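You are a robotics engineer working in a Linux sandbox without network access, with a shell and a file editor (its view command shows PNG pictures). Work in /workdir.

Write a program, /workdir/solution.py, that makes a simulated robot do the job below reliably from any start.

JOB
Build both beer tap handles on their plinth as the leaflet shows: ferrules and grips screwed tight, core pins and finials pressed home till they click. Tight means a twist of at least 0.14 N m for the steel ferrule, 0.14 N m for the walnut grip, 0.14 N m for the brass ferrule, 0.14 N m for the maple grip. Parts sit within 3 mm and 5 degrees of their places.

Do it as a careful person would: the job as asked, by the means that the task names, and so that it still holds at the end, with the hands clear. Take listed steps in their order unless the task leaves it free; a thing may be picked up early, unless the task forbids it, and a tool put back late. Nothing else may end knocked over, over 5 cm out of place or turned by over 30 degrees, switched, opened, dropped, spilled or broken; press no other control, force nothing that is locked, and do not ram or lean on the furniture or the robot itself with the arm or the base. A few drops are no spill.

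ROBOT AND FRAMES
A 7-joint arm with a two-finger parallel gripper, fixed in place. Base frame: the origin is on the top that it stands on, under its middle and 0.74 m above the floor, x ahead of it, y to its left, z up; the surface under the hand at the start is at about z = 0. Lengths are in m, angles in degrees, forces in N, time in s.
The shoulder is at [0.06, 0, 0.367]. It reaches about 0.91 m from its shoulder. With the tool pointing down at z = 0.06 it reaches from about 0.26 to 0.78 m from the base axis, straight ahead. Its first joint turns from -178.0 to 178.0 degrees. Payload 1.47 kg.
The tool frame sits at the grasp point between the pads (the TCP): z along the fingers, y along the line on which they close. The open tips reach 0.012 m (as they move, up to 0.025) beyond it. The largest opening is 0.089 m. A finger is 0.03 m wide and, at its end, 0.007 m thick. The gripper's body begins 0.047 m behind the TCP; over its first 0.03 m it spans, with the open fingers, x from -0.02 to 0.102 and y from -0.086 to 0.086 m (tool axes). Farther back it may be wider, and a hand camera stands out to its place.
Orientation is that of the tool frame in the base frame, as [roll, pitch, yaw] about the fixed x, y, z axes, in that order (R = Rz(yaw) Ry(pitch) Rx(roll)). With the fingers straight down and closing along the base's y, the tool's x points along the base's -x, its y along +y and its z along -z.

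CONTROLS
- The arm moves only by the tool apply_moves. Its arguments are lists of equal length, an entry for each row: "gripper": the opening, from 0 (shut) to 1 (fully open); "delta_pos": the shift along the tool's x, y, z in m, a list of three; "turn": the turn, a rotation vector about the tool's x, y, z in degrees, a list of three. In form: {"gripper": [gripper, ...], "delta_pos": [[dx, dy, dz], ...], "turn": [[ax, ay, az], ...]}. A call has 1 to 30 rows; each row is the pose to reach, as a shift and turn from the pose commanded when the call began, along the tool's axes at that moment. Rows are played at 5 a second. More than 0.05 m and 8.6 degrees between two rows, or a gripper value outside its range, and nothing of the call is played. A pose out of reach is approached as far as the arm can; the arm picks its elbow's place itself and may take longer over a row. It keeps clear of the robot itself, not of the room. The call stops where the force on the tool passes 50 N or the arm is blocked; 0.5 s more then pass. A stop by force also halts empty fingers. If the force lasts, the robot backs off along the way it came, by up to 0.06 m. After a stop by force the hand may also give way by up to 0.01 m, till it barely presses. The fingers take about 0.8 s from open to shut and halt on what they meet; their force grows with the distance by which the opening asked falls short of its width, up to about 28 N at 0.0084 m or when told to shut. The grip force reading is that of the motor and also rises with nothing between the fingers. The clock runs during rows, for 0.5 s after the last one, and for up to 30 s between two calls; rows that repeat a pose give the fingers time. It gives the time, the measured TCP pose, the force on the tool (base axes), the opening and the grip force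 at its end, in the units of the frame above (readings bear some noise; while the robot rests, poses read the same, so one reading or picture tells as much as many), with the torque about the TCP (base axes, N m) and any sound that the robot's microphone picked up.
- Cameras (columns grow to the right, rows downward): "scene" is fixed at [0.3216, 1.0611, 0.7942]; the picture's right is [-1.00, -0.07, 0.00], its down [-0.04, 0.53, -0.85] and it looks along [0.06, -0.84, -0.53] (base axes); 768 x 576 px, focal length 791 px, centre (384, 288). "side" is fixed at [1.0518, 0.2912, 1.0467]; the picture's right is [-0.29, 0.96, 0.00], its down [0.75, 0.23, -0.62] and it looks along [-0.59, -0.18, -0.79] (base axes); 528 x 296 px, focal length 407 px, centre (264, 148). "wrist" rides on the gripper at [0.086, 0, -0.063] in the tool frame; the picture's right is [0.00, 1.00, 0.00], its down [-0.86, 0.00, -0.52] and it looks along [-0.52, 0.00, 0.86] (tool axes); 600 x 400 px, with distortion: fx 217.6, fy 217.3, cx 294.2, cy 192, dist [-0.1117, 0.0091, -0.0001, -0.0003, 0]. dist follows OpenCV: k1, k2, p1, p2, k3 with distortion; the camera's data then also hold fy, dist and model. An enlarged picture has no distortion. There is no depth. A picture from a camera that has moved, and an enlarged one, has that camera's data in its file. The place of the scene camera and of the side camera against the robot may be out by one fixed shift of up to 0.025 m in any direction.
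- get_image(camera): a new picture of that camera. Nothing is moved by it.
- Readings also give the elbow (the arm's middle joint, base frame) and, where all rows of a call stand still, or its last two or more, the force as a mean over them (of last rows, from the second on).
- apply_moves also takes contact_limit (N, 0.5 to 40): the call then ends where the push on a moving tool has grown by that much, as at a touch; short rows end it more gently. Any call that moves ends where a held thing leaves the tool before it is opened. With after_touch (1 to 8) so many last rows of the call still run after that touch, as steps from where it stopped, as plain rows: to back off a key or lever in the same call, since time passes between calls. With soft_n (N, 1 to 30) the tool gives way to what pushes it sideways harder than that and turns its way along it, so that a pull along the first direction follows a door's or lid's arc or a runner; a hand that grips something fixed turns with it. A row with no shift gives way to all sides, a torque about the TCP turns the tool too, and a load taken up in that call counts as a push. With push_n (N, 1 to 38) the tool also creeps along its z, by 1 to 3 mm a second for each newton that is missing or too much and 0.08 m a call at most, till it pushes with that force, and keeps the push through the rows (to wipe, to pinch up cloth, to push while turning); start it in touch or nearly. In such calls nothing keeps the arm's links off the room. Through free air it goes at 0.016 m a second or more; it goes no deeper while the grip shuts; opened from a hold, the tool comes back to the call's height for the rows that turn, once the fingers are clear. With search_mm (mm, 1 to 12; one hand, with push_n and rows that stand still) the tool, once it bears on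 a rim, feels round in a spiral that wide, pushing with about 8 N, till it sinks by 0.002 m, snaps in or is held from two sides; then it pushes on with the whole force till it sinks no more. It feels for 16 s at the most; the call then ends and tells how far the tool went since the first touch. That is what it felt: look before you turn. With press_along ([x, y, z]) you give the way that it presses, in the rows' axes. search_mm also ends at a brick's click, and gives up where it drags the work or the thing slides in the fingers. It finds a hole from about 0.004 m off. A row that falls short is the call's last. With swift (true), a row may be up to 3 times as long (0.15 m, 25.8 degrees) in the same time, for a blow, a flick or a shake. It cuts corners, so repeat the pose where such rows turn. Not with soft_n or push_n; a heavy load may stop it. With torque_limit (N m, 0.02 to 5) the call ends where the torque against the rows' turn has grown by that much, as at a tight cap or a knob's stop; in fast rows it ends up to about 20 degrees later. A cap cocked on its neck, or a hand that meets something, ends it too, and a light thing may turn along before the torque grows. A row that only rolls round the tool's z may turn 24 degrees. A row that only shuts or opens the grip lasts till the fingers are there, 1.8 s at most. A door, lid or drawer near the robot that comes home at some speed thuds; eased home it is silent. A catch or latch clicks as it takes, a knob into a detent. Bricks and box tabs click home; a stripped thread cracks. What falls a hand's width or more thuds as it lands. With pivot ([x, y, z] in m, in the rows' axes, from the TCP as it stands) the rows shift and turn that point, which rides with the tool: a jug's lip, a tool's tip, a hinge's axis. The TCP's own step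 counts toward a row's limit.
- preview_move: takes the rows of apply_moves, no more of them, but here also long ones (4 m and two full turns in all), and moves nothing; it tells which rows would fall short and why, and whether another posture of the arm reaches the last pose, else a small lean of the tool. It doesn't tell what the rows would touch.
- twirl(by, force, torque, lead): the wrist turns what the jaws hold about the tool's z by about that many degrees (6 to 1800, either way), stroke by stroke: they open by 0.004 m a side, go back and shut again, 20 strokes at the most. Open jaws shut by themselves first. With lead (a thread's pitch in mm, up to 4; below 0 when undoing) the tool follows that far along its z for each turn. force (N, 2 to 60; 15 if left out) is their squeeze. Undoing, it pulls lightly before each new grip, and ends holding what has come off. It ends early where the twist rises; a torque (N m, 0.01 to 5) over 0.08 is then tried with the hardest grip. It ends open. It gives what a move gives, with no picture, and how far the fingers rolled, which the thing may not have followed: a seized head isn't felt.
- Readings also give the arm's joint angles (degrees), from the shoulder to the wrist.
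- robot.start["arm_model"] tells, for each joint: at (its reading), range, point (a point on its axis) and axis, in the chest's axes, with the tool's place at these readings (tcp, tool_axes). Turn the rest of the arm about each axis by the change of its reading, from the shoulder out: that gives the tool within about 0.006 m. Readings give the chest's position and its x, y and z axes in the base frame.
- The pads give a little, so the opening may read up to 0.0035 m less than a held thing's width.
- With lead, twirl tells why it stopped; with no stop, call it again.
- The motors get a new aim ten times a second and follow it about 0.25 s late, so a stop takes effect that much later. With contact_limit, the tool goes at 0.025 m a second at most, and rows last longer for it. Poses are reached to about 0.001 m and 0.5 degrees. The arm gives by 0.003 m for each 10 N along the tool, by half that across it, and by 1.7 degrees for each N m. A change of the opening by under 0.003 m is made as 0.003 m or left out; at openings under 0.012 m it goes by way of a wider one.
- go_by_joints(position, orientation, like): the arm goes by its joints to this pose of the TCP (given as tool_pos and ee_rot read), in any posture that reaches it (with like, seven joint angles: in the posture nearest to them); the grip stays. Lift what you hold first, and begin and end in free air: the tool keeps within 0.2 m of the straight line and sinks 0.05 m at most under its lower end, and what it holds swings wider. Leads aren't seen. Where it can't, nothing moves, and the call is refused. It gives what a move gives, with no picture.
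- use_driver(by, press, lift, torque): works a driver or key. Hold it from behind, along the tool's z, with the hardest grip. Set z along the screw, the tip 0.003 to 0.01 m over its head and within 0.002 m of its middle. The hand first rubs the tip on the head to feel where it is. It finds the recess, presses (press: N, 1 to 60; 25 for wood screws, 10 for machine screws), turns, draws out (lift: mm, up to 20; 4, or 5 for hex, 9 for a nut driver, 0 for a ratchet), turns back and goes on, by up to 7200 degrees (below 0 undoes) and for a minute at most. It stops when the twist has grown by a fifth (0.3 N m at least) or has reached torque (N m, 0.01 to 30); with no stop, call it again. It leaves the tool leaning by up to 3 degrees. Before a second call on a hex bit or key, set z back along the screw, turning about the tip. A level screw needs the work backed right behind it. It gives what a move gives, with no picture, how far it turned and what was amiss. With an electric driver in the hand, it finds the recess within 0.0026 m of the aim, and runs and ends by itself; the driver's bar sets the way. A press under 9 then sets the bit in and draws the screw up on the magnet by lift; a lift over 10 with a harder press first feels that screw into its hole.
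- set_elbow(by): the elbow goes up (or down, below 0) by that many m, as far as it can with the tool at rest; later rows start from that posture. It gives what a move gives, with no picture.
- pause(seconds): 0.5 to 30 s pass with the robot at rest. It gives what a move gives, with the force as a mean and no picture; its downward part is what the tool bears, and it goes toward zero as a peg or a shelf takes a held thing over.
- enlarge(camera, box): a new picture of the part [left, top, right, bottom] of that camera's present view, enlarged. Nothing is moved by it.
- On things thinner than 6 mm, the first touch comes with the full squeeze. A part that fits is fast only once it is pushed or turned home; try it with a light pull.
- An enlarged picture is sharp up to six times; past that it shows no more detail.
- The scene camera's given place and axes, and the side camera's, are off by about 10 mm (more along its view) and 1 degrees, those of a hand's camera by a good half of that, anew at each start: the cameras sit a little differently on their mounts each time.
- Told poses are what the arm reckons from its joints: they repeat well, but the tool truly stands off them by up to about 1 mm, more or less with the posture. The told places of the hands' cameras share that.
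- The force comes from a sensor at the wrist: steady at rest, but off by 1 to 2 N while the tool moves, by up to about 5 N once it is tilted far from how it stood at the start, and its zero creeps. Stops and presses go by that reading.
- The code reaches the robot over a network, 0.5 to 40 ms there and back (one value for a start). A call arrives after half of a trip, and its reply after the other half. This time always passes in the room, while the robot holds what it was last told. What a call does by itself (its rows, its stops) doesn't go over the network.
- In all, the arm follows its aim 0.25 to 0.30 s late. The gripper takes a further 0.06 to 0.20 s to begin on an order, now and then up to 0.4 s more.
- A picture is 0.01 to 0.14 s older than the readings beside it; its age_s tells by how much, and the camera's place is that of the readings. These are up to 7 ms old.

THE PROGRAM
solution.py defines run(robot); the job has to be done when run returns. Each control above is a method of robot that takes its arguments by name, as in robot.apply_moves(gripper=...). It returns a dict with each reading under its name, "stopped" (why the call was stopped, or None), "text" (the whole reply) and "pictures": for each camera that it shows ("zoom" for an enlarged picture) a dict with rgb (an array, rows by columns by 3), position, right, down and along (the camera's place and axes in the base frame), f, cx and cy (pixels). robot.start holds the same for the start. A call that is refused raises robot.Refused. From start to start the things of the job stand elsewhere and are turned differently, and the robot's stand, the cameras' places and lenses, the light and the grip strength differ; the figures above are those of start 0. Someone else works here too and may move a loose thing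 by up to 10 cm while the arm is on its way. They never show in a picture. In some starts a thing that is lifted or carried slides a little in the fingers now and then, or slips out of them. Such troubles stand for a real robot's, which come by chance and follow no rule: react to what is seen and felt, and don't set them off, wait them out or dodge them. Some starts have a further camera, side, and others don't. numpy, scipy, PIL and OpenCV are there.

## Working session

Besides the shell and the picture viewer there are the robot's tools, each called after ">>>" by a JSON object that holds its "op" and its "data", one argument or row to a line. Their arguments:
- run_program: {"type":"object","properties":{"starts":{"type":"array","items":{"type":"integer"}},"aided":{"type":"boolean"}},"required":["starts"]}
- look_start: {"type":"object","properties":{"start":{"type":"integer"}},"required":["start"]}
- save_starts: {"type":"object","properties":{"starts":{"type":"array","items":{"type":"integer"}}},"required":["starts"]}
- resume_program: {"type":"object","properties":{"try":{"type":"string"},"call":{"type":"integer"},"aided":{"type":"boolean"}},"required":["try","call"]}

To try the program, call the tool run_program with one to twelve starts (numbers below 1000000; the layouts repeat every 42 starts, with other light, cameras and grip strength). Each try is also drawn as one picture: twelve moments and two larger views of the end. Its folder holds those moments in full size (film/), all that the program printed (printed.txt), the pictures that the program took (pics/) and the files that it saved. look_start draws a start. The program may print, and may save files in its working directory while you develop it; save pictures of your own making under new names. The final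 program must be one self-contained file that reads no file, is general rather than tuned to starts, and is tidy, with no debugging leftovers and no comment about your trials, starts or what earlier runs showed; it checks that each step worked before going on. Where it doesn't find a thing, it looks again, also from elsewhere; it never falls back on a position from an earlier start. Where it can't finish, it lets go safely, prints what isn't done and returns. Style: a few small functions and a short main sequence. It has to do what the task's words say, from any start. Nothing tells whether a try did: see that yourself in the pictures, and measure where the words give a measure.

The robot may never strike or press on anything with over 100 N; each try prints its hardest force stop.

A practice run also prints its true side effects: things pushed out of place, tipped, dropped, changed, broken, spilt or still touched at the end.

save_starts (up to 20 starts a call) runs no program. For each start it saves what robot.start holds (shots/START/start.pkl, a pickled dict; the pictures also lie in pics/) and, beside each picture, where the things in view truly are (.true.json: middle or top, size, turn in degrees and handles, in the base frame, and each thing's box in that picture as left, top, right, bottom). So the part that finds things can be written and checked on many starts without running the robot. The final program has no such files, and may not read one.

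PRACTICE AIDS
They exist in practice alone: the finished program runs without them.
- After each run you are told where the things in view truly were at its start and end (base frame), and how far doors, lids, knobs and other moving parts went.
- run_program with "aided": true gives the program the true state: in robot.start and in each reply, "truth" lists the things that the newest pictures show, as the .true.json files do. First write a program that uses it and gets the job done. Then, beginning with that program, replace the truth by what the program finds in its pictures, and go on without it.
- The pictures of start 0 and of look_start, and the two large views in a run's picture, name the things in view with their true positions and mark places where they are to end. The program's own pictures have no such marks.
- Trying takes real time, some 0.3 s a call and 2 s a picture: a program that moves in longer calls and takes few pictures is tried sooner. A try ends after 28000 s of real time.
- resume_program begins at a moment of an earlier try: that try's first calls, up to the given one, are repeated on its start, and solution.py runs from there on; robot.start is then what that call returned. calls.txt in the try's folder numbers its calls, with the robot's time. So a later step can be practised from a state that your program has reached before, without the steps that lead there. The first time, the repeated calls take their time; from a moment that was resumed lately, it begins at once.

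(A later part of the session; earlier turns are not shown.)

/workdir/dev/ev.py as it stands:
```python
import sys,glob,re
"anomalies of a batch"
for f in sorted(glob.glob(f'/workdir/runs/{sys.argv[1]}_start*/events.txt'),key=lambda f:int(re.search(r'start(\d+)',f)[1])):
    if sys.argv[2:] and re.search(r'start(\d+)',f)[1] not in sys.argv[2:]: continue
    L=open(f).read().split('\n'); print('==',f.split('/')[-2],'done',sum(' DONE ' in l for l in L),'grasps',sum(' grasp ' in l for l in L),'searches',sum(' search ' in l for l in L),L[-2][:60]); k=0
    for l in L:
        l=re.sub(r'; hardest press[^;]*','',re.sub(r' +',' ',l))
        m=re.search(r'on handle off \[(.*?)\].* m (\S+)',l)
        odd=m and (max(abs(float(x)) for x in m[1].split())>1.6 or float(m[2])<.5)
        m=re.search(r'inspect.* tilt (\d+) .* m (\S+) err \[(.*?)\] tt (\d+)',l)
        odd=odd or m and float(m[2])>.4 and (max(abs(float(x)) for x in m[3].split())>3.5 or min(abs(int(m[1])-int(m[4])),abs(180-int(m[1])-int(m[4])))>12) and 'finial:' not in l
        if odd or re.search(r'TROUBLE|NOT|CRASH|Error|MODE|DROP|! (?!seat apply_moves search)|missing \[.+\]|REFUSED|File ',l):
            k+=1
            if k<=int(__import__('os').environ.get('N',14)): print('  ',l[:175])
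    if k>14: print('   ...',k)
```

```bash
cd /workdir; N=25 python3 dev/ev.py 043 | grep -v "on handle off\|NOT seen\|TROUBLE in .* it slipped\|straightened" | cut -c1-220; grep -h "hardest" runs/04[23]*/log.txt | head -2 | cut -c1-300; grep -h "screw twirl" runs/043_start10[12]/log.txt | sed 's/.*Tz/Tz/' | cut -c1-170
```

```text
== 043_start100 done 14 grasps 21 searches 3 914 END mem 370 cpu 243 t 1567.4
   173 ! set_down apply_moves stopped in row 16: the held thing left the tool
   433 ! take apply_moves stopped in row 5: the held thing left the tool
   457 ! set_down apply_moves out of reach, approached as far as the arm can: row 1 (row 1: the arm would meet the robot's body; short by 0.014 m and 0.0 degrees)
== 043_start101 done 14 grasps 21 searches 4 831 END mem 370 cpu 227 t 1584.4
   780 pushed foot 172.8 clicks 0 NOT
== 043_start102 done 14 grasps 20 searches 4 774 END mem 366 cpu 288 t 1586.6
== 043_start103 done 14 grasps 21 searches 3 829 END mem 410 cpu 266 t 1618.6
   318 ! set_down go_by_joints stopped: the held thing left the tool
   551 ! take apply_moves stopped in row 5: the held thing left the tool
   797 pushed foot 171.9 clicks 0 NOT
== 043_start104 done 14 grasps 20 searches 2 777 END mem 370 cpu 230 t 1531.3
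   250 NOT still there brass ferrule
== 043_start105 done 14 grasps 20 searches 7 816 END mem 366 cpu 216 t 1593.8
   768 pushed foot 172.3 clicks 0 NOT
== 043_start106 done 14 grasps 18 searches 2 749 END mem 369 cpu 221 t 1459.2
   699 pushed foot 172.9 clicks 0 NOT
Tz 0.0 q [-18, 35, -34, 130, 44, 27, 73] w 0.0396 | fingers rolled: 1062.0 ; strokes: 8 ; stopped: the twist at the wrist rose to the torque asked for
Tz -0.01 q [-29, 46, -35, 110, 43, 38, 95] w 0.0389 | fingers rolled: 1041.0 ; strokes: 8 ; stopped: the twist at the wrist rose to the torque asked for
Tz 0.0 q [1, 33, -55, 132, 47, 37, 168] w 0.049 | fingers rolled: 1100.0 ; strokes: 7
Tz -0.01 q [-10, 26, -44, 133, 34, 32, 100] w 0.049 | fingers rolled: 311.0 ; strokes: 4 ; stopped: the twist at the wrist rose to the torque asked for
Tz -0.01 q [-18, 44, -49, 111, 47, 47, 159] w 0.049 | fingers rolled: 1090.0 ; strokes: 7
Tz 0.0 q [-27, 38, -38, 112, 37, 41, 92] w 0.049 | fingers rolled: 311.0 ; strokes: 4 ; stopped: the twist at the wrist rose to the torque asked for
Tz 0.03 q [29, 16, -20, 161, 51, 6, 91] w 0.0396 | fingers rolled: 1065.0 ; strokes: 8 ; stopped: the twist at the wrist rose to the torque asked for
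Tz 0.03 q [-12, 11, 4, 169, 58, -1, 77] w 0.0389 | fingers rolled: 1059.0 ; strokes: 8 ; stopped: the twist at the wrist rose to the torque asked for
Tz 0.04 q [-12, -3, 9, 166, 3, 18, 157] w 0.0488 | fingers rolled: 1060.0 ; strokes: 7
Tz 0.04 q [0, -3, -4, 165, 0, 19, -47] w 0.0488 | fingers rolled: 386.0 ; strokes: 5 ; stopped: the twist at the wrist rose to the torque asked for
Tz 0.02 q [-47, -14, 33, 176, 24, 19, 156] w 0.0488 | fingers rolled: 1070.0 ; strokes: 7
Tz 0.02 q [-21, -12, -4, 176, -4, 16, 4] w 0.0488 | fingers rolled: 363.0 ; strokes: 5 ; stopped: the twist at the wrist rose to the torque asked for
```

```bash
cd /workdir && wc -l src/*.py && cat src/a_head.py src/b_shape.py src/c_models.py
```

```text
   63 src/a_head.py
  102 src/b_shape.py
   46 src/c_models.py
  181 src/d_view.py
  212 src/e_arm.py
   88 src/f_room.py
  178 src/g_travel.py
   97 src/h_find.py
  173 src/i_parts.py
   91 src/j_stock.py
  218 src/k_grasp.py
  268 src/l_build.py
 1717 total
"""Builds the two beer tap handles on their plinth, in the order of the leaflet.

Things are found by fitting the outlines of their known shapes to pictures of the hand camera. A part that lies is
stood up on a free spot first, so that every part is fitted with the fingers pointing down its axis.
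"""
import collections
import contextlib
import copy
import functools
import heapq
import itertools

import cv2
import numpy as np
from numpy.linalg import norm
from scipy import ndimage, optimize
from scipy.spatial import cKDTree
from scipy.spatial.transform import Rotation

MM = 0.001
X, Y, Z = np.eye(3)


# ---------------------------------------------------------------- geometry

def unit(v):
    return v / np.maximum(norm(v, axis=-1, keepdims=True), 1e-12)


def turn(axis, degrees):
    return Rotation.from_rotvec(np.multiply.outer(np.radians(degrees), axis)).as_matrix()


def heading(v):
    return np.degrees(np.arctan2(v[1], v[0]))


def level(degrees):
    return turn(Z, degrees) @ X


def angle(a, b):
    return np.degrees(np.arccos(np.clip(np.sum(unit(a) * unit(b), axis=-1), -1, 1)))


def segment_distance(points, start, end):
    share = np.clip((points - start) @ (end - start) / max(norm(end - start) ** 2, 1e-9), 0, 1)
    return norm(points - start - share[:, None] * (end - start), axis=1)


def frame_along(axis):
    """A rotation whose z is the given axis."""
    side = unit(np.cross(Y if abs(axis[1]) < 0.9 else X, axis))
    return np.column_stack([side, np.cross(axis, side), axis])


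def grid(*ranges):
    return np.stack(np.meshgrid(*ranges, indexing="ij"), -1).reshape(-1, len(ranges))


def span(reach, step):
    return np.arange(-round(reach / step), round(reach / step) + 1) * step


class Shape:
    """Boxes (low corner, high corner) and turned profiles (origin, [(radius, height), ...]), given in mm."""

    def __init__(self, boxes=(), lathes=(), step=1.5):
        self.boxes = [np.array(box) * MM for box in boxes]
        self.lathes = [(np.array(origin) * MM, np.array(profile) * MM) for origin, profile in lathes]
        self.step = step * MM
        edges = [edge for box in self.boxes for edge in self.box_edges(*box)]
        edges += [ring for lathe in self.lathes for ring in self.rings(*lathe)]
        self.point, self.tangent, self.face_a, self.face_b = np.concatenate(edges, axis=1)
        self.sharp = angle(self.face_a, self.face_b) > 28
        self.walls = np.array([wall for lathe in self.lathes for wall in self.wall_samples(*lathe)]).reshape(-1, 6)

    def box_edges(self, low, high):
        for along, side_a, side_b in itertools.product(range(3), (0, 1), (0, 1)):
            a, b = (along + 1) % 3, (along + 2) % 3
            places = np.arange(low[along] + self.step / 2, high[along], self.step)
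            edge = np.zeros((4, len(places), 3))
            edge[0, :, along], edge[0, :, a], edge[0, :, b] = places, (low, high)[side_a][a], (low, high)[side_b][b]
            edge[1, :, along], edge[2, :, a], edge[3, :, b] = 1, 2 * side_a - 1, 2 * side_b - 1
            yield edge

    def rings(self, origin, profile):
        faces = unit(np.diff(profile, axis=0))[:, ::-1] * [1, -1]
        for (radius, height), below, above in zip(profile[1:-1], faces, faces[1:]):
            out = level(np.linspace(0, 360, max(12, int(2 * np.pi * radius / self.step)), endpoint=False))
            yield np.array([origin + radius * out + height * Z, np.cross(Z, out),
                            below[0] * out + below[1] * Z, above[0] * out + above[1] * Z])

    def wall_samples(self, origin, profile):
        for start, end in zip(profile, profile[1:]):
            outward, upward = unit(end - start)[::-1] * [1, -1]
            count = max(1, round(norm(end - start) / self.step))
            for share in (np.arange(count) + 0.5) / count if outward > 0.1 else ():
                radius, height = start + share * (end - start)
                yield *(origin + height * Z), radius, outward, upward

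    def inside(self, points):
        """Which points lie in the solid; holes count as filled."""
        found = np.zeros(points.shape[:-1], bool)
        for low, high in self.boxes:
            found |= np.all((points > low) & (points < high), axis=-1)
        for origin, profile in self.lathes:
            rim = profile[profile[:, 1].argmin():len(profile) - profile[::-1, 1].argmax()]
            local = points - origin
            found |= np.hypot(local[..., 0], local[..., 1]) < np.interp(local[..., 2], *rim.T[::-1], left=0, right=0)
        return found

    def outline(self, eye):
        """Points, tangents and (on the silhouette only) outward normals of the edges seen from eye."""
        sight = eye - self.point
        sees_a, sees_b = np.sum(sight * self.face_a, 1) > 0, np.sum(sight * self.face_b, 1) > 0
        rim = sees_a != sees_b
        keep = rim | (sees_a & self.sharp)
        parts = [(self.point[keep], self.tangent[keep], ((self.face_a + self.face_b) * rim[:, None])[keep])]
        centre, (radius, outward, upward) = self.walls[:, :3], self.walls[:, 3:].T
        sight = eye - centre
        cosine = (radius * outward - upward * sight[:, 2]) / (outward * norm(sight[:, :2], axis=1) + 1e-9)
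        ok = abs(cosine) < 1
        for side in (-1, 1):
            bearing = np.arctan2(sight[ok, 1], sight[ok, 0]) + side * np.arccos(cosine[ok])
            out = np.column_stack([np.cos(bearing), np.sin(bearing), 0 * bearing])
            parts.append((centre[ok] + radius[ok, None] * out, outward[ok, None] * Z - upward[ok, None] * out,
                          outward[ok, None] * out + upward[ok, None] * Z))
        point, tangent, normal = (np.concatenate(column) for column in zip(*parts))
        ray = point + unit(eye - point) * (np.array([2.5, 5, 8, 13, 20, 30]) * MM)[:, None, None] + normal * 0.3 * MM
        seen = ~self.inside(ray).any(0)
        return point[seen], tangent[seen], normal[seen]

    def rest(self, rotation):
        """How high the origin is over the top that the shape rests on."""
        return -np.min(rotation[..., 2, :] @ self.point.T, axis=-1)

    def surface(self):
        """Points all over the solid, for keeping clear of it."""
        clouds = [grid(*(np.linspace(a, b, int((b - a) / (2 * self.step)) + 2) for a, b in zip(low, high)))
                  for low, high in self.boxes]
        clouds = [c[(c == c.max(0)).any(1) | (c == c.min(0))[:, :2].any(1)] for c in clouds]
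        clouds += [wall[:3] + wall[3] * level(np.linspace(0, 360, int(3 * wall[3] / self.step) + 2))
                   for wall in self.walls[::2]]
        return np.concatenate(clouds + [self.point[::2]])


def turned(*profile, waist, lean):
    """A turned part about its middle; the profile runs from the axis at the foot round to the axis at the top.

    It is gripped at the height waist, and rocks back onto its foot when let go at up to lean degrees.
    """
    radii, heights = np.transpose(profile)
    length = heights.min() + heights.max()
    shape = Shape(lathes=[((0, 0, -length / 2), profile)])
    shape.length, shape.radius = length * MM, radii.max() * MM
    shape.waist, shape.lean = (waist - length / 2) * MM, lean
    shape.two_faced = np.array_equal(radii, radii[::-1])
    return shape


def bored(*wall, **handling):
    foot, top = wall[0][1], wall[-1][1]
    return turned((5.7, foot + 3), (5.7, foot), *wall, (5.7, top), (5.7, top - 3), **handling)


SOCKET = (5, 4), (5, 1), (6.1, 0)
FERRULE = turned(*SOCKET, (12.1, 0), (13, 1.2), (13, 16.7), (10.8, 24), (3.2, 24), (3.2, 36.8), (0, 36.8),
                 waist=14, lean=20)
GRIP = bored((11.3, 0), (13, 10), (14.9, 25), (16.4, 40), (17, 50), (16.9, 57), (15.6, 62), waist=50, lean=5)
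PIN = turned((0, 0), (4.9, 0), (4.9, 98), (0, 98), waist=62, lean=0)
PIN_TIP = Shape(lathes=[((0, 0, -49), [(4.9, 53), (4.9, 96.8), (3.7, 98), (0, 98)])])
WIDE_COLLAR, SLIM_COLLAR = (bored((radius, 0.3), (radius, 11.7), waist=10, lean=30) for radius in (17.8, 15.8))
BARREL = bored((15.5, 0), (17.6, 6), (19.5, 14), (19.8, 21), (19.5, 28), (17.6, 36), (15.5, 42), waist=21, lean=15)
HOP_CONE = bored((15, 0), (19.6, 9), (17.6, 17.3), (20.5, 18.3), (16.9, 25.4), (19.8, 26.4), (13.6, 35.4), (16.6, 36.4),
                 (12, 42), waist=19, lean=12)
BALL = turned(*SOCKET, (8.9, 0), (12.8, 5), (14.2, 10), (14.5, 15), (13.8, 20), (11.5, 25), (7.5, 28.3), (3, 29.3),
              (0, 29.3), waist=15, lean=24)
ACORN = turned(*SOCKET, (12.7, 0), (13.2, 1), (13.9, 10), (12.4, 17.5), (10.6, 22.5), (7.6, 27), (4.4, 30.2), (1.8, 31.8),
               (0, 32), waist=10, lean=20)
STUD_OFFSET, STUD_TOP, PIN_HOLDER = 0.052, 0.038, np.array([0, 0.098, 0.063])
STUD = [(0, 0), (15.3, 0), (15.3, 2), (4.8, 2), (4.8, 16), (0, 16)]
PLINTH = Shape([((-99.8, -39.8, 0), (99.8, 39.8, 21.3)), ((-120, -12, 0), (-100, 12, 2)), ((100, -12, 0), (120, 12, 2))],
               [((side * 52, 0, 22), STUD) for side in (-1, 1)], step=2)
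RACK = Shape([((-70, -120, 0), (70, 120, 13.7)), ((-20, 83, 13.7), (20, 113, 39.6))], step=3)
LEAFLET = Shape([((-210, 0, 0), (210, 3, 297))], step=6)
LEAFLET_FOOT = Shape([((-210, 0, 0), (210, 193, 5))], step=6)
MAST, MAST_SIDE = np.array([-0.09, 0.19, 0.1]), 80
STAND = Shape([((-180, -128, 75), (140, 213, 100))],
              [((0, 0, 0), [(0, 0), (120, 0), (120, 75), (0, 75)]),
               (MAST / MM, [(0, 0), (28, 0), (28, 800), (0, 800)])], step=6)

# The parts in the leaflet's order. A part's foot ends at the height home, after being screwed or pressed down by travel.
Part = collections.namedtuple("Part", "name handle shape home fixing travel colour")
STEEL, BRASS = (-0.05, 0.01, -0.01), (-0.3, 0.26, -0.85)
PARTS = {row[0]: Part(*row) for row in (
    ("steel ferrule", "steel", FERRULE, 0.024, "screw", 0.005, STEEL),
    ("brass ferrule", "brass", FERRULE, 0.024, "screw", 0.005, BRASS),
    ("walnut grip", "steel", GRIP, 0.048, "screw", 0.005, (-0.17, 0.33, -0.23)),
    ("maple grip", "brass", GRIP, 0.048, "screw", 0.005, (0.3, 0.15, -0.24)),
    ("steel pin", "steel", PIN, 0.092, "press", 0.006, STEEL),
    ("brass pin", "brass", PIN, 0.092, "press", 0.006, BRASS),
    ("red collar", "steel", WIDE_COLLAR, 0.110, None, 0, (-0.45, 0.92, -0.06)),
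    ("black collar", "brass", WIDE_COLLAR, 0.110, None, 0, (-0.75, 0.02, 0.02)),
    ("barrel", "steel", BARREL, 0.122, None, 0, (-0.15, 0.31, -0.39)),
    ("hop cone", "brass", HOP_CONE, 0.122, None, 0, (-0.25, -0.32, -0.66)),
    ("white collar", "steel", SLIM_COLLAR, 0.164, None, 0, (0.4, 0.03, -0.04)),
    ("blue collar", "brass", SLIM_COLLAR, 0.164, None, 0, (-0.3, -0.34, 0.49)),
    ("steel finial", "steel", BALL, 0.176, "press", 0.002, STEEL),
    ("brass finial", "brass", ACORN, 0.176, "press", 0.002, BRASS))}
```

```bash
cd /workdir && cat src/d_view.py src/e_arm.py
```

```text
# ---------------------------------------------------------------- pictures

class View:
    """An enlarged (distortion-free) picture of the hand camera; mount is the camera's error, shared by all views."""

    def __init__(self, picture, mount):
        axes = np.column_stack([picture["right"], picture["down"], picture["along"]])
        self.told_axes, self.told_eye = Rotation.from_matrix(axes).as_matrix(), np.array(picture["position"])
        self.mount, self.f = mount, picture["f"]
        self.middle = np.array([picture["cx"], picture["cy"]]) - 0.5
        self.size = np.array(picture["rgb"].shape[1::-1])
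        red, green, blue = np.log(picture["rgb"].astype(np.float32) + 12).transpose(2, 0, 1)
        self.tones = cv2.GaussianBlur(np.dstack([(red + 2 * green + blue) / 4, red - green, blue - green]), (0, 0), 0.9)
        dx, dy = (cv2.Sobel(self.tones, cv2.CV_32F, *order) / 8 for order in ((1, 0), (0, 1)))
        power = np.sum(dx * dx + dy * dy, axis=2)
        self.faint = max(0.012, 2.5 * float(np.sqrt(np.median(power))))
        doubled = np.dstack([np.sum(dx * dx - dy * dy, axis=2), 2 * np.sum(dx * dy, axis=2)])
        across = np.arctan2(doubled[..., 1], doubled[..., 0]) / 2
        step = np.dstack([np.cos(across), np.sin(across)])
        pixels = np.dstack(np.meshgrid(*map(np.arange, self.size)))
        crest = (power >= self.read(power, pixels + step)) & (power > self.read(power, pixels - step))
        self.crests = doubled * (crest / (power + self.faint ** 2))[..., None].astype(np.float32)
        self.blur, self.spread = None, None

    @property
    def axes(self):
        return self.told_axes @ Rotation.from_rotvec(self.mount[:3]).as_matrix()

    @property
    def eye(self):
        return self.told_eye + self.told_axes @ self.mount[3:]

    def project(self, points):
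        local = (points - self.eye) @ self.axes
        return self.middle + self.f * local[..., :2] / np.maximum(local[..., 2:], 0.01)

    def pixel_size(self, point):
        return max((point - self.eye) @ self.axes[:, 2], 0.01) / self.f

    def shows(self, pixels, margin=2):
        return np.all((pixels > margin) & (pixels < self.size - 1 - margin), axis=-1)

    @staticmethod
    def read(image, pixels):
        flat = pixels.reshape(-1, 2).astype(np.float32)
        flat = np.pad(flat, ((0, -len(flat) % 512), (0, 0))).reshape(-1, 512, 2)
        values = cv2.remap(image, flat, None, cv2.INTER_LINEAR)
        return values.reshape(-1, *image.shape[2:])[:pixels.size // 2].reshape(pixels.shape[:-1] + image.shape[2:])

    def edges(self, blur):
        """Edge directions as doubled angles, of length 1 on a clear edge and spread over blur pixels."""
        blur = max(1.0, round(2 * blur) / 2)
        if blur != self.blur:
            spread = cv2.GaussianBlur(self.crests, (0, 0), blur) * (2.5 * blur)
            self.blur, self.spread = blur, spread / np.maximum(cv2.magnitude(*cv2.split(spread)), 1)[..., None]
        return self.spread

    def outline(self, shape, rotation, place):
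        """The shape's outline: points, their unit normals in the picture, and which lie on the silhouette."""
        point, tangent, outward = (v @ rotation.T for v in shape.outline((self.eye - place) @ rotation))
        pixel, along, out = self.project(place + point + MM * np.array([0 * point, tangent, outward]))
        normal = unit(along - pixel)[:, ::-1] * [1, -1]
        normal *= np.where(np.sum(normal * (out - pixel), axis=1) < 0, -1, 1)[:, None]
        return place + point, normal, outward.any(axis=1)

    def edge_match(self, pixels, normals, blur):
        doubled = np.column_stack([normals[:, 0] ** 2 - normals[:, 1] ** 2, 2 * normals[:, 0] * normals[:, 1]])
        return np.einsum("...nk,nk->...n", self.read(self.edges(blur), pixels), doubled.astype(np.float32))

    def edge_offsets(self, pixels, normals, reach):
        """How far along each normal the likeliest edge lies, in pixels, and how clear it is."""
        steps = span(reach + 2, 1)
        lanes = np.array([-1.5, 0, 1.5])[:, None, None, None] * (normals[:, ::-1] * [1, -1])[:, None]
        tones = self.read(self.tones, pixels[:, None] + steps[:, None] * normals[:, None] + lanes).mean(0)
        slope = norm(tones[:, 2:] - tones[:, :-2], axis=2) / 2
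        before, here, after = slope[:, :-2], slope[:, 1:-1], slope[:, 2:]
        offset = steps[2:-2] + (before - after) / np.minimum(2 * (before - 2 * here + after), -1e-9)
        clear = here / (here + 1.5 * self.faint) * ((here >= before) & (here > after) & (here > 0.4 * self.faint))
        best = np.arange(len(pixels)), np.argmax(clear * np.exp(-(steps[2:-2] / reach) ** 2), axis=1)
        return offset[best] * (clear[best] > 0), clear[best]


# ---------------------------------------------------------------- fitting shapes to pictures

class Thing:
    """A shape at a pose; freedom holds, as rows, the turns and shifts that a fit may give it."""

    def __init__(self, name, shape, place, rotation, freedom=np.eye(6)):
        self.name, self.shape, self.place, self.rotation, self.freedom = name, shape, place, rotation, freedom
        self.score = self.evidence = 0.0

    @property
    def axis(self):
        return self.rotation[:, 2]

    def at(self, local):
        return self.place + local @ self.rotation.T

    def covers(self, points):
        return self.shape.inside((points - self.place) @ self.rotation)


ON_BENCH = np.eye(6)[[2, 3, 4]]


def edge_equations(thing, view, slip, reach):
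    """Linear equations that draw the outline onto the edges; columns: thing's twist, mount's twist, view's slip."""
    points, normals, _ = view.outline(thing.shape, thing.rotation, thing.place)
    pixels, size = view.project(points) + slip * view.f, view.pixel_size(thing.place)
    reach = max(reach / size, 1.5)
    seen = view.shows(pixels, reach + 3)
    if seen.sum() < 10:
        return np.zeros((0, 14)), np.zeros(0)
    points, normals = points[seen], normals[seen]
    offset, clear = view.edge_offsets(pixels[seen], normals, reach)
    local = (points - view.eye) @ view.axes
    pull = np.column_stack([normals, -np.sum(normals * local[:, :2], axis=1) / local[:, 2]]) / local[:, 2:]
    world = pull @ view.axes.T
    rows = np.hstack([np.cross(points - thing.place, world), world, -np.cross(local, pull), -pull, normals]) * view.f
    weight = np.sqrt(clear / (1 + (3 * offset / reach) ** 2)) / max(reach, 2)
    return rows * weight[:, None], offset * weight


def best_slip(thing, view, reach):
    """The shift of the whole outline, up to reach (m), that lays it best on the picture's edges."""
    points, normals, _ = view.outline(thing.shape, thing.rotation, thing.place)
    size = view.pixel_size(thing.place)
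    shifts = grid(*[span(reach, reach / 12)] * 2) / size
    match = view.edge_match(view.project(points[::2]) + shifts[:, None], normals[::2], reach / 12 / size)
    return shifts[match.sum(1).argmax()] / view.f


def fit(things, views, reaches, calibrate=False, astray=0):
    """Move the things (and, if asked, the camera's mount) till their outlines lie on the pictures' edges.

    With astray, each picture may at first show the first thing that far (m) from where it is expected.
    """
    starts = np.cumsum([6 + 2 * len(views)] + [len(thing.freedom) for thing in things])
    slips = np.array([best_slip(things[0], view, astray) if astray else (0.0, 0.0) for view in views])
    mount = views[0].mount
    prior = np.r_[np.array([0.01, 0.01, 0.01, 0.007, 0.007, 0.012]) * (1 if calibrate else 1e-5), np.full(slips.size, 0.0015)] ** -2
    for reach in reaches:
        matrix = np.diag(np.r_[prior, np.concatenate([t.freedom ** 2 @ ([20] * 3 + [2e4] * 3) for t in things])])
        target = np.r_[-prior * np.r_[mount * calibrate, slips.ravel()], np.zeros(starts[-1] - starts[0])]
        for (i, thing), (k, view) in itertools.product(enumerate(things), enumerate(views)):
            rows, offsets = edge_equations(thing, view, slips[k], reach * MM)
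            rows = np.hstack([rows[:, :6] @ thing.freedom.T, rows[:, 6:]])
            columns = np.r_[starts[i]:starts[i + 1], 0:6, 6 + 2 * k, 7 + 2 * k]
            matrix[np.ix_(columns, columns)] += rows.T @ rows
            target[columns] += rows.T @ offsets
        step = np.linalg.solve(matrix, target)
        mount += step[:6] * calibrate
        slips += step[6:starts[0]].reshape(-1, 2)
        for i, thing in enumerate(things):
            twist = step[starts[i]:starts[i + 1]] @ thing.freedom
            thing.rotation = Rotation.from_rotvec(twist[:3]).as_matrix() @ thing.rotation
            thing.place = thing.place + twist[3:]
    for thing in things:
        match = np.concatenate([outline_match(thing, *pair) for pair in zip(views, slips)] + [[0]])
        thing.score, thing.evidence = match.mean(), np.sum(match - 0.3) / len(views)
    return slips


def outline_match(thing, view, slip):
    points, normals, _ = view.outline(thing.shape, thing.rotation, thing.place)
    pixels = view.project(points) + slip * view.f
    return view.edge_match(pixels, normals, 0.5 * MM / view.pixel_size(thing.place))[view.shows(pixels)]


def search(shape, views, rotations, places, blur, samples=60):
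    """How well the outline matches the pictures' edges, for each rotation (rows) and place to rest on (columns)."""
    middle = places.mean(0)
    total, count = np.zeros((2, len(rotations), len(places)))
    for view, (i, rotation) in itertools.product(views, enumerate(rotations)):
        points, normals, _ = view.outline(shape, rotation, middle + shape.rest(rotation) * Z)
        some = np.linspace(0, len(points) - 1, samples).astype(int)
        pixels = view.project(points[some] - middle + places[:, None])
        total[i] += view.edge_match(pixels, normals[some], blur / view.pixel_size(middle)).sum(1)
        count[i] += view.shows(pixels).sum(1)
    return total / (count + samples / 4)

# ---------------------------------------------------------------- the arm

SHOULDER = np.array([0.06, 0, 0.367])
OPEN = 0.0888
CAMERA = np.array([0.086, 0, -0.063])
LINKS = np.array([[0, 0, 0], [0, 0, 0], [0.0525, 0, 0.293], [-0.0775, 0, 0.3425], [0, 0, 0], [-0.076, 0, 0.2468], [0, 0, 0]])
ROLLS = np.arange(-168, 169, 2.0)
UNROLLED = turn(Z, 180 - ROLLS)


def down(yaw, tilt=0):
    """Fingers down with the camera side toward yaw; a positive tilt raises that side."""
    return turn(Z, yaw) @ np.diag([1.0, -1, -1]) @ turn(Y, tilt)


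def polar(place):
    return heading(place - SHOULDER), norm((place - SHOULDER)[:2])


def from_polar(bearing, radius, height):
    return SHOULDER * [1, 1, 0] + radius * level(bearing) + height * Z


def rotation_vector(rotation):
    return Rotation.from_matrix(rotation).as_rotvec(degrees=True)


def lean_and_roll(place, rotation):
    """A tool orientation as a lean of the fingers and a roll of the wrist, seen from the arm's bearing."""
    own = turn(Z, -polar(place)[0]) @ rotation
    lean = unit(np.cross(-Z, own[:, 2])) * angle(-Z, own[:, 2])
    return lean, heading(Rotation.from_rotvec(-lean, degrees=True).apply(own[:, 0]))


def skeleton(joints):
    """The elbow, the forearm's bend next to it, the wrist joint and the tool's pose in this posture."""
    frames = list(itertools.accumulate(map(turn, itertools.cycle((Z, Y)), joints), np.matmul))
    places = SHOULDER + np.cumsum([frame @ link for frame, link in zip(frames, LINKS)], axis=0)
    return places[2], places[2] + frames[3] @ (LINKS[3] * X), places[3], (places[-1], frames[-1] @ turn(Z, 180))


def tool_pose(joints):
    return skeleton(joints)[-1]


def posture_after(joints, pose):
    """The posture that the arm comes to as it goes by rows to a pose nearby."""
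    def miss(change):
        place, rotation = tool_pose(joints + change)
        return np.r_[(place - pose[0]) / MM, 5 * rotation_vector(rotation.T @ pose[1]), 0.05 * change]

    return joints + optimize.least_squares(miss, 0 * joints, method="lm", xtol=1e-3).x


def posture(place, rotation, twisted=0):
    """Joint angles for a pose, or None: the elbow on top, the wrist off the bench, the forearm's twist near twisted."""
    hands = rotation @ UNROLLED
    wrist = place - hands @ LINKS[5] - SHOULDER
    upper, fore = (complex(link[2], link[0]) for link in LINKS[2:4])
    reach, bearing = wrist[:, 2] + 1j * norm(wrist[:, :2], axis=1), heading(wrist.T)
    cosine = (abs(reach) ** 2 - abs(upper) ** 2 - abs(fore) ** 2) / abs(2 * upper * fore)
    elbow = np.arccos(np.clip(cosine, -1, 1)) + np.angle(upper / fore)
    shoulder, elbow = np.degrees([np.angle(reach / (upper + fore * np.exp(1j * elbow))), elbow])
    rest = (turn(Z, bearing) @ turn(Y, shoulder + elbow)).transpose(0, 2, 1) @ hands
    twist, bend = np.degrees(np.arctan2([-rest[:, 0, 1], -rest[:, 2, 0]], [rest[:, 1, 1], rest[:, 2, 2]]))
    misfit = abs(rest[:, 2, 1])
    fine = (misfit < 0.05) & (cosine < 0.96) & (elbow < 186) & (abs(twist) < 165) & (bend > -78)
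    fine &= (wrist[:, 2] + SHOULDER[2] > 0.11) & (bearing < 110)
    if fine.any():
        costs = misfit + ((twist - twisted) / 400) ** 2 + 10 * ~fine
        return np.array([bearing, shoulder, 0 * ROLLS, elbow, twist, bend, ROLLS])[:, costs.argmin()]


def at_mast(joints, margin=0.09):
    """Whether the elbow, a drum across the arm's plane, leans back against the mast of the robot's stand."""
    elbow, _, wrist, _ = skeleton(joints)
    ends = elbow + np.outer([-0.06, 0.045], unit(np.cross(elbow - SHOULDER, wrist - elbow)))
    return joints[1] < 0 and segment_distance(MAST[None, :2], *ends[:, :2])[0] < margin


def past_the_mast(joints):
    """The posture with the elbow swung aside, if need be."""
    pose, swivel = tool_pose(joints), np.array([5, 0, -6, 0, -4, 0, 3]) * np.sign(joints[0] + 58.5)
    for _ in range(10):
        if at_mast(joints):
            joints = posture_after(joints + swivel, pose)
    return joints


def line(start, goal, step=0.04):
    """Poses along the straight way from start to goal."""
    twist = rotation_vector(start[1].T @ goal[1])
    count = int(max(norm(goal[0] - start[0]) / step, norm(twist) / 8)) + 1
    return [(start[0] + share * (goal[0] - start[0]), start[1] @ turn(unit(twist), share * norm(twist)))
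            for share in np.arange(1, count + 1) / count]


def alike(a, b, apart=0.06, degrees=20):
    return norm(a[0] - b[0]) < apart and norm(rotation_vector(a[1].T @ b[1])) < degrees


def sweep(start, goal):
    """The postures that are passed as the joints turn evenly from one to the other."""
    return np.linspace(start, goal, int(norm((goal - start) * [2, 2, 1, 2, 1, 1, 0.5]) / 8) + 2)


def camera_frame(point, place, rotation):
    return ((point - place) @ rotation - CAMERA) @ turn(Y, -31.1) @ turn(Z, 90)


class Trouble(Exception):
    """A step did not go as it should."""


class Declined(Trouble):
    """The robot did not take a call, or there is no way for the hand; nothing has been touched."""


class Arm:
    def __init__(self, robot):
        self.robot, self.state = robot, robot.start
        self.opening, self.clicks, self.came_from = min(self.width, OPEN), 0, self.place
        self.lens, self.mount = robot.start["pictures"]["wrist"], np.zeros(6)

    @property
    def place(self):
        return np.array(self.state["tool_pos"])

    @property
    def rotation(self):
        return Rotation.from_euler("xyz", self.state["ee_rot"], degrees=True).as_matrix()

    @property
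    def pose(self):
        return self.place, self.rotation

    @property
    def width(self):
        return self.state["grip_width"]

    @property
    def joints(self):
        return np.array(self.state["joint angles"])

    @property
    def slipped(self):
        return "left the tool" in str(self.state["stopped"])

    def call(self, control, **arguments):
        try:
            self.came_from, self.state = self.place, getattr(self.robot, control)(**arguments)
        except self.robot.Refused as refusal:
            raise Declined(str(refusal)) from refusal
        self.clicks += any(sound in str(self.state.get("heard")) for sound in ("snap", "click"))
        if any(word in str(self.state["stopped"]) for word in ("passed its limit", "blocked")):
            raise Trouble("the arm met something")
        if self.slipped:
            raise Trouble("it slipped")
        return self.state

    def rows(self, poses):
        place, rotation = self.pose
        return {"gripper": [float(np.clip(self.opening / OPEN, 0, 1))] * len(poses),
                "delta_pos": [((p - place) @ rotation).tolist() for p, _ in poses],
                "turn": [rotation_vector(rotation.T @ r).tolist() for _, r in poses]}

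    def follow(self, poses, **options):
        """Play the poses in calls of a length and a total turn that the robot takes; ends at a stop or short of a pose."""
        for first in range(0, len(poses), 20):
            batch = poses[first:first + 20]
            if self.call("apply_moves", **self.rows(batch), **options)["stopped"] or not alike(self.pose, batch[-1], 0.008, 4):
                break
        return self.state

    def can_follow(self, poses):
        """Whether the robot foresees no row falling short; a preview takes few rows, but long ones."""
        stride = len(poses) // 30 + 1
        with contextlib.suppress(self.robot.Refused):
            return not self.robot.preview_move(**self.rows(poses[::-stride][::-1])).get("would fall short")

    def move(self, place, rotation=None, step=0.04, **options):
        return self.follow(line(self.pose, (place, self.rotation if rotation is None else rotation), step), **options)

    def swing(self, pose, joints, halvings=3):
        """Go to the pose by the joints; where the robot declines that, by rows along the same way, or by halves."""
        angles = Rotation.from_matrix(pose[1]).as_euler("xyz", degrees=True)
        try:
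            self.call("go_by_joints", position=pose[0].tolist(), orientation=angles.tolist(), like=joints.tolist())
        except Declined:
            corners = [self.pose, *map(tool_pose, sweep(self.joints, joints)[1:-1]), pose]
            poses = [pose for pair in itertools.pairwise(corners) for pose in line(*pair)]
            middle = (self.joints + joints) / 2
            if abs(joints - self.joints)[2] < 45 and self.can_follow(poses):
                self.follow(poses)
            elif halvings and self.swing(tool_pose(middle), middle, halvings - 1):
                self.swing(pose, joints, halvings - 1)
        return norm(self.place - pose[0]) < 0.01

    def grip(self, opening):
        self.opening = opening
        return self.follow([self.pose])

    def picture(self, point, half):
        """An enlarged picture of the hand camera that reaches half (m) above and below the point."""
        lens, local = self.lens, camera_frame(point, *self.pose)
        flat = np.clip(local[:2] / max(local[2], 0.01), -1.6, 1.6)
        pixel = [lens["cx"], lens["cy"]] + lens["f"] * flat * np.polyval([*lens["dist"][1::-1], 1], flat @ flat)
        reach = np.clip(lens["f"] * half / norm(local), 34, 190) * np.array([1.5, 1])
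        pixel = np.clip(pixel, reach, lens["rgb"].shape[1::-1] - reach)
        box = np.r_[pixel - reach, pixel + reach].tolist()
        return View(self.robot.enlarge(camera="wrist", box=box)["pictures"]["zoom"], self.mount)
```

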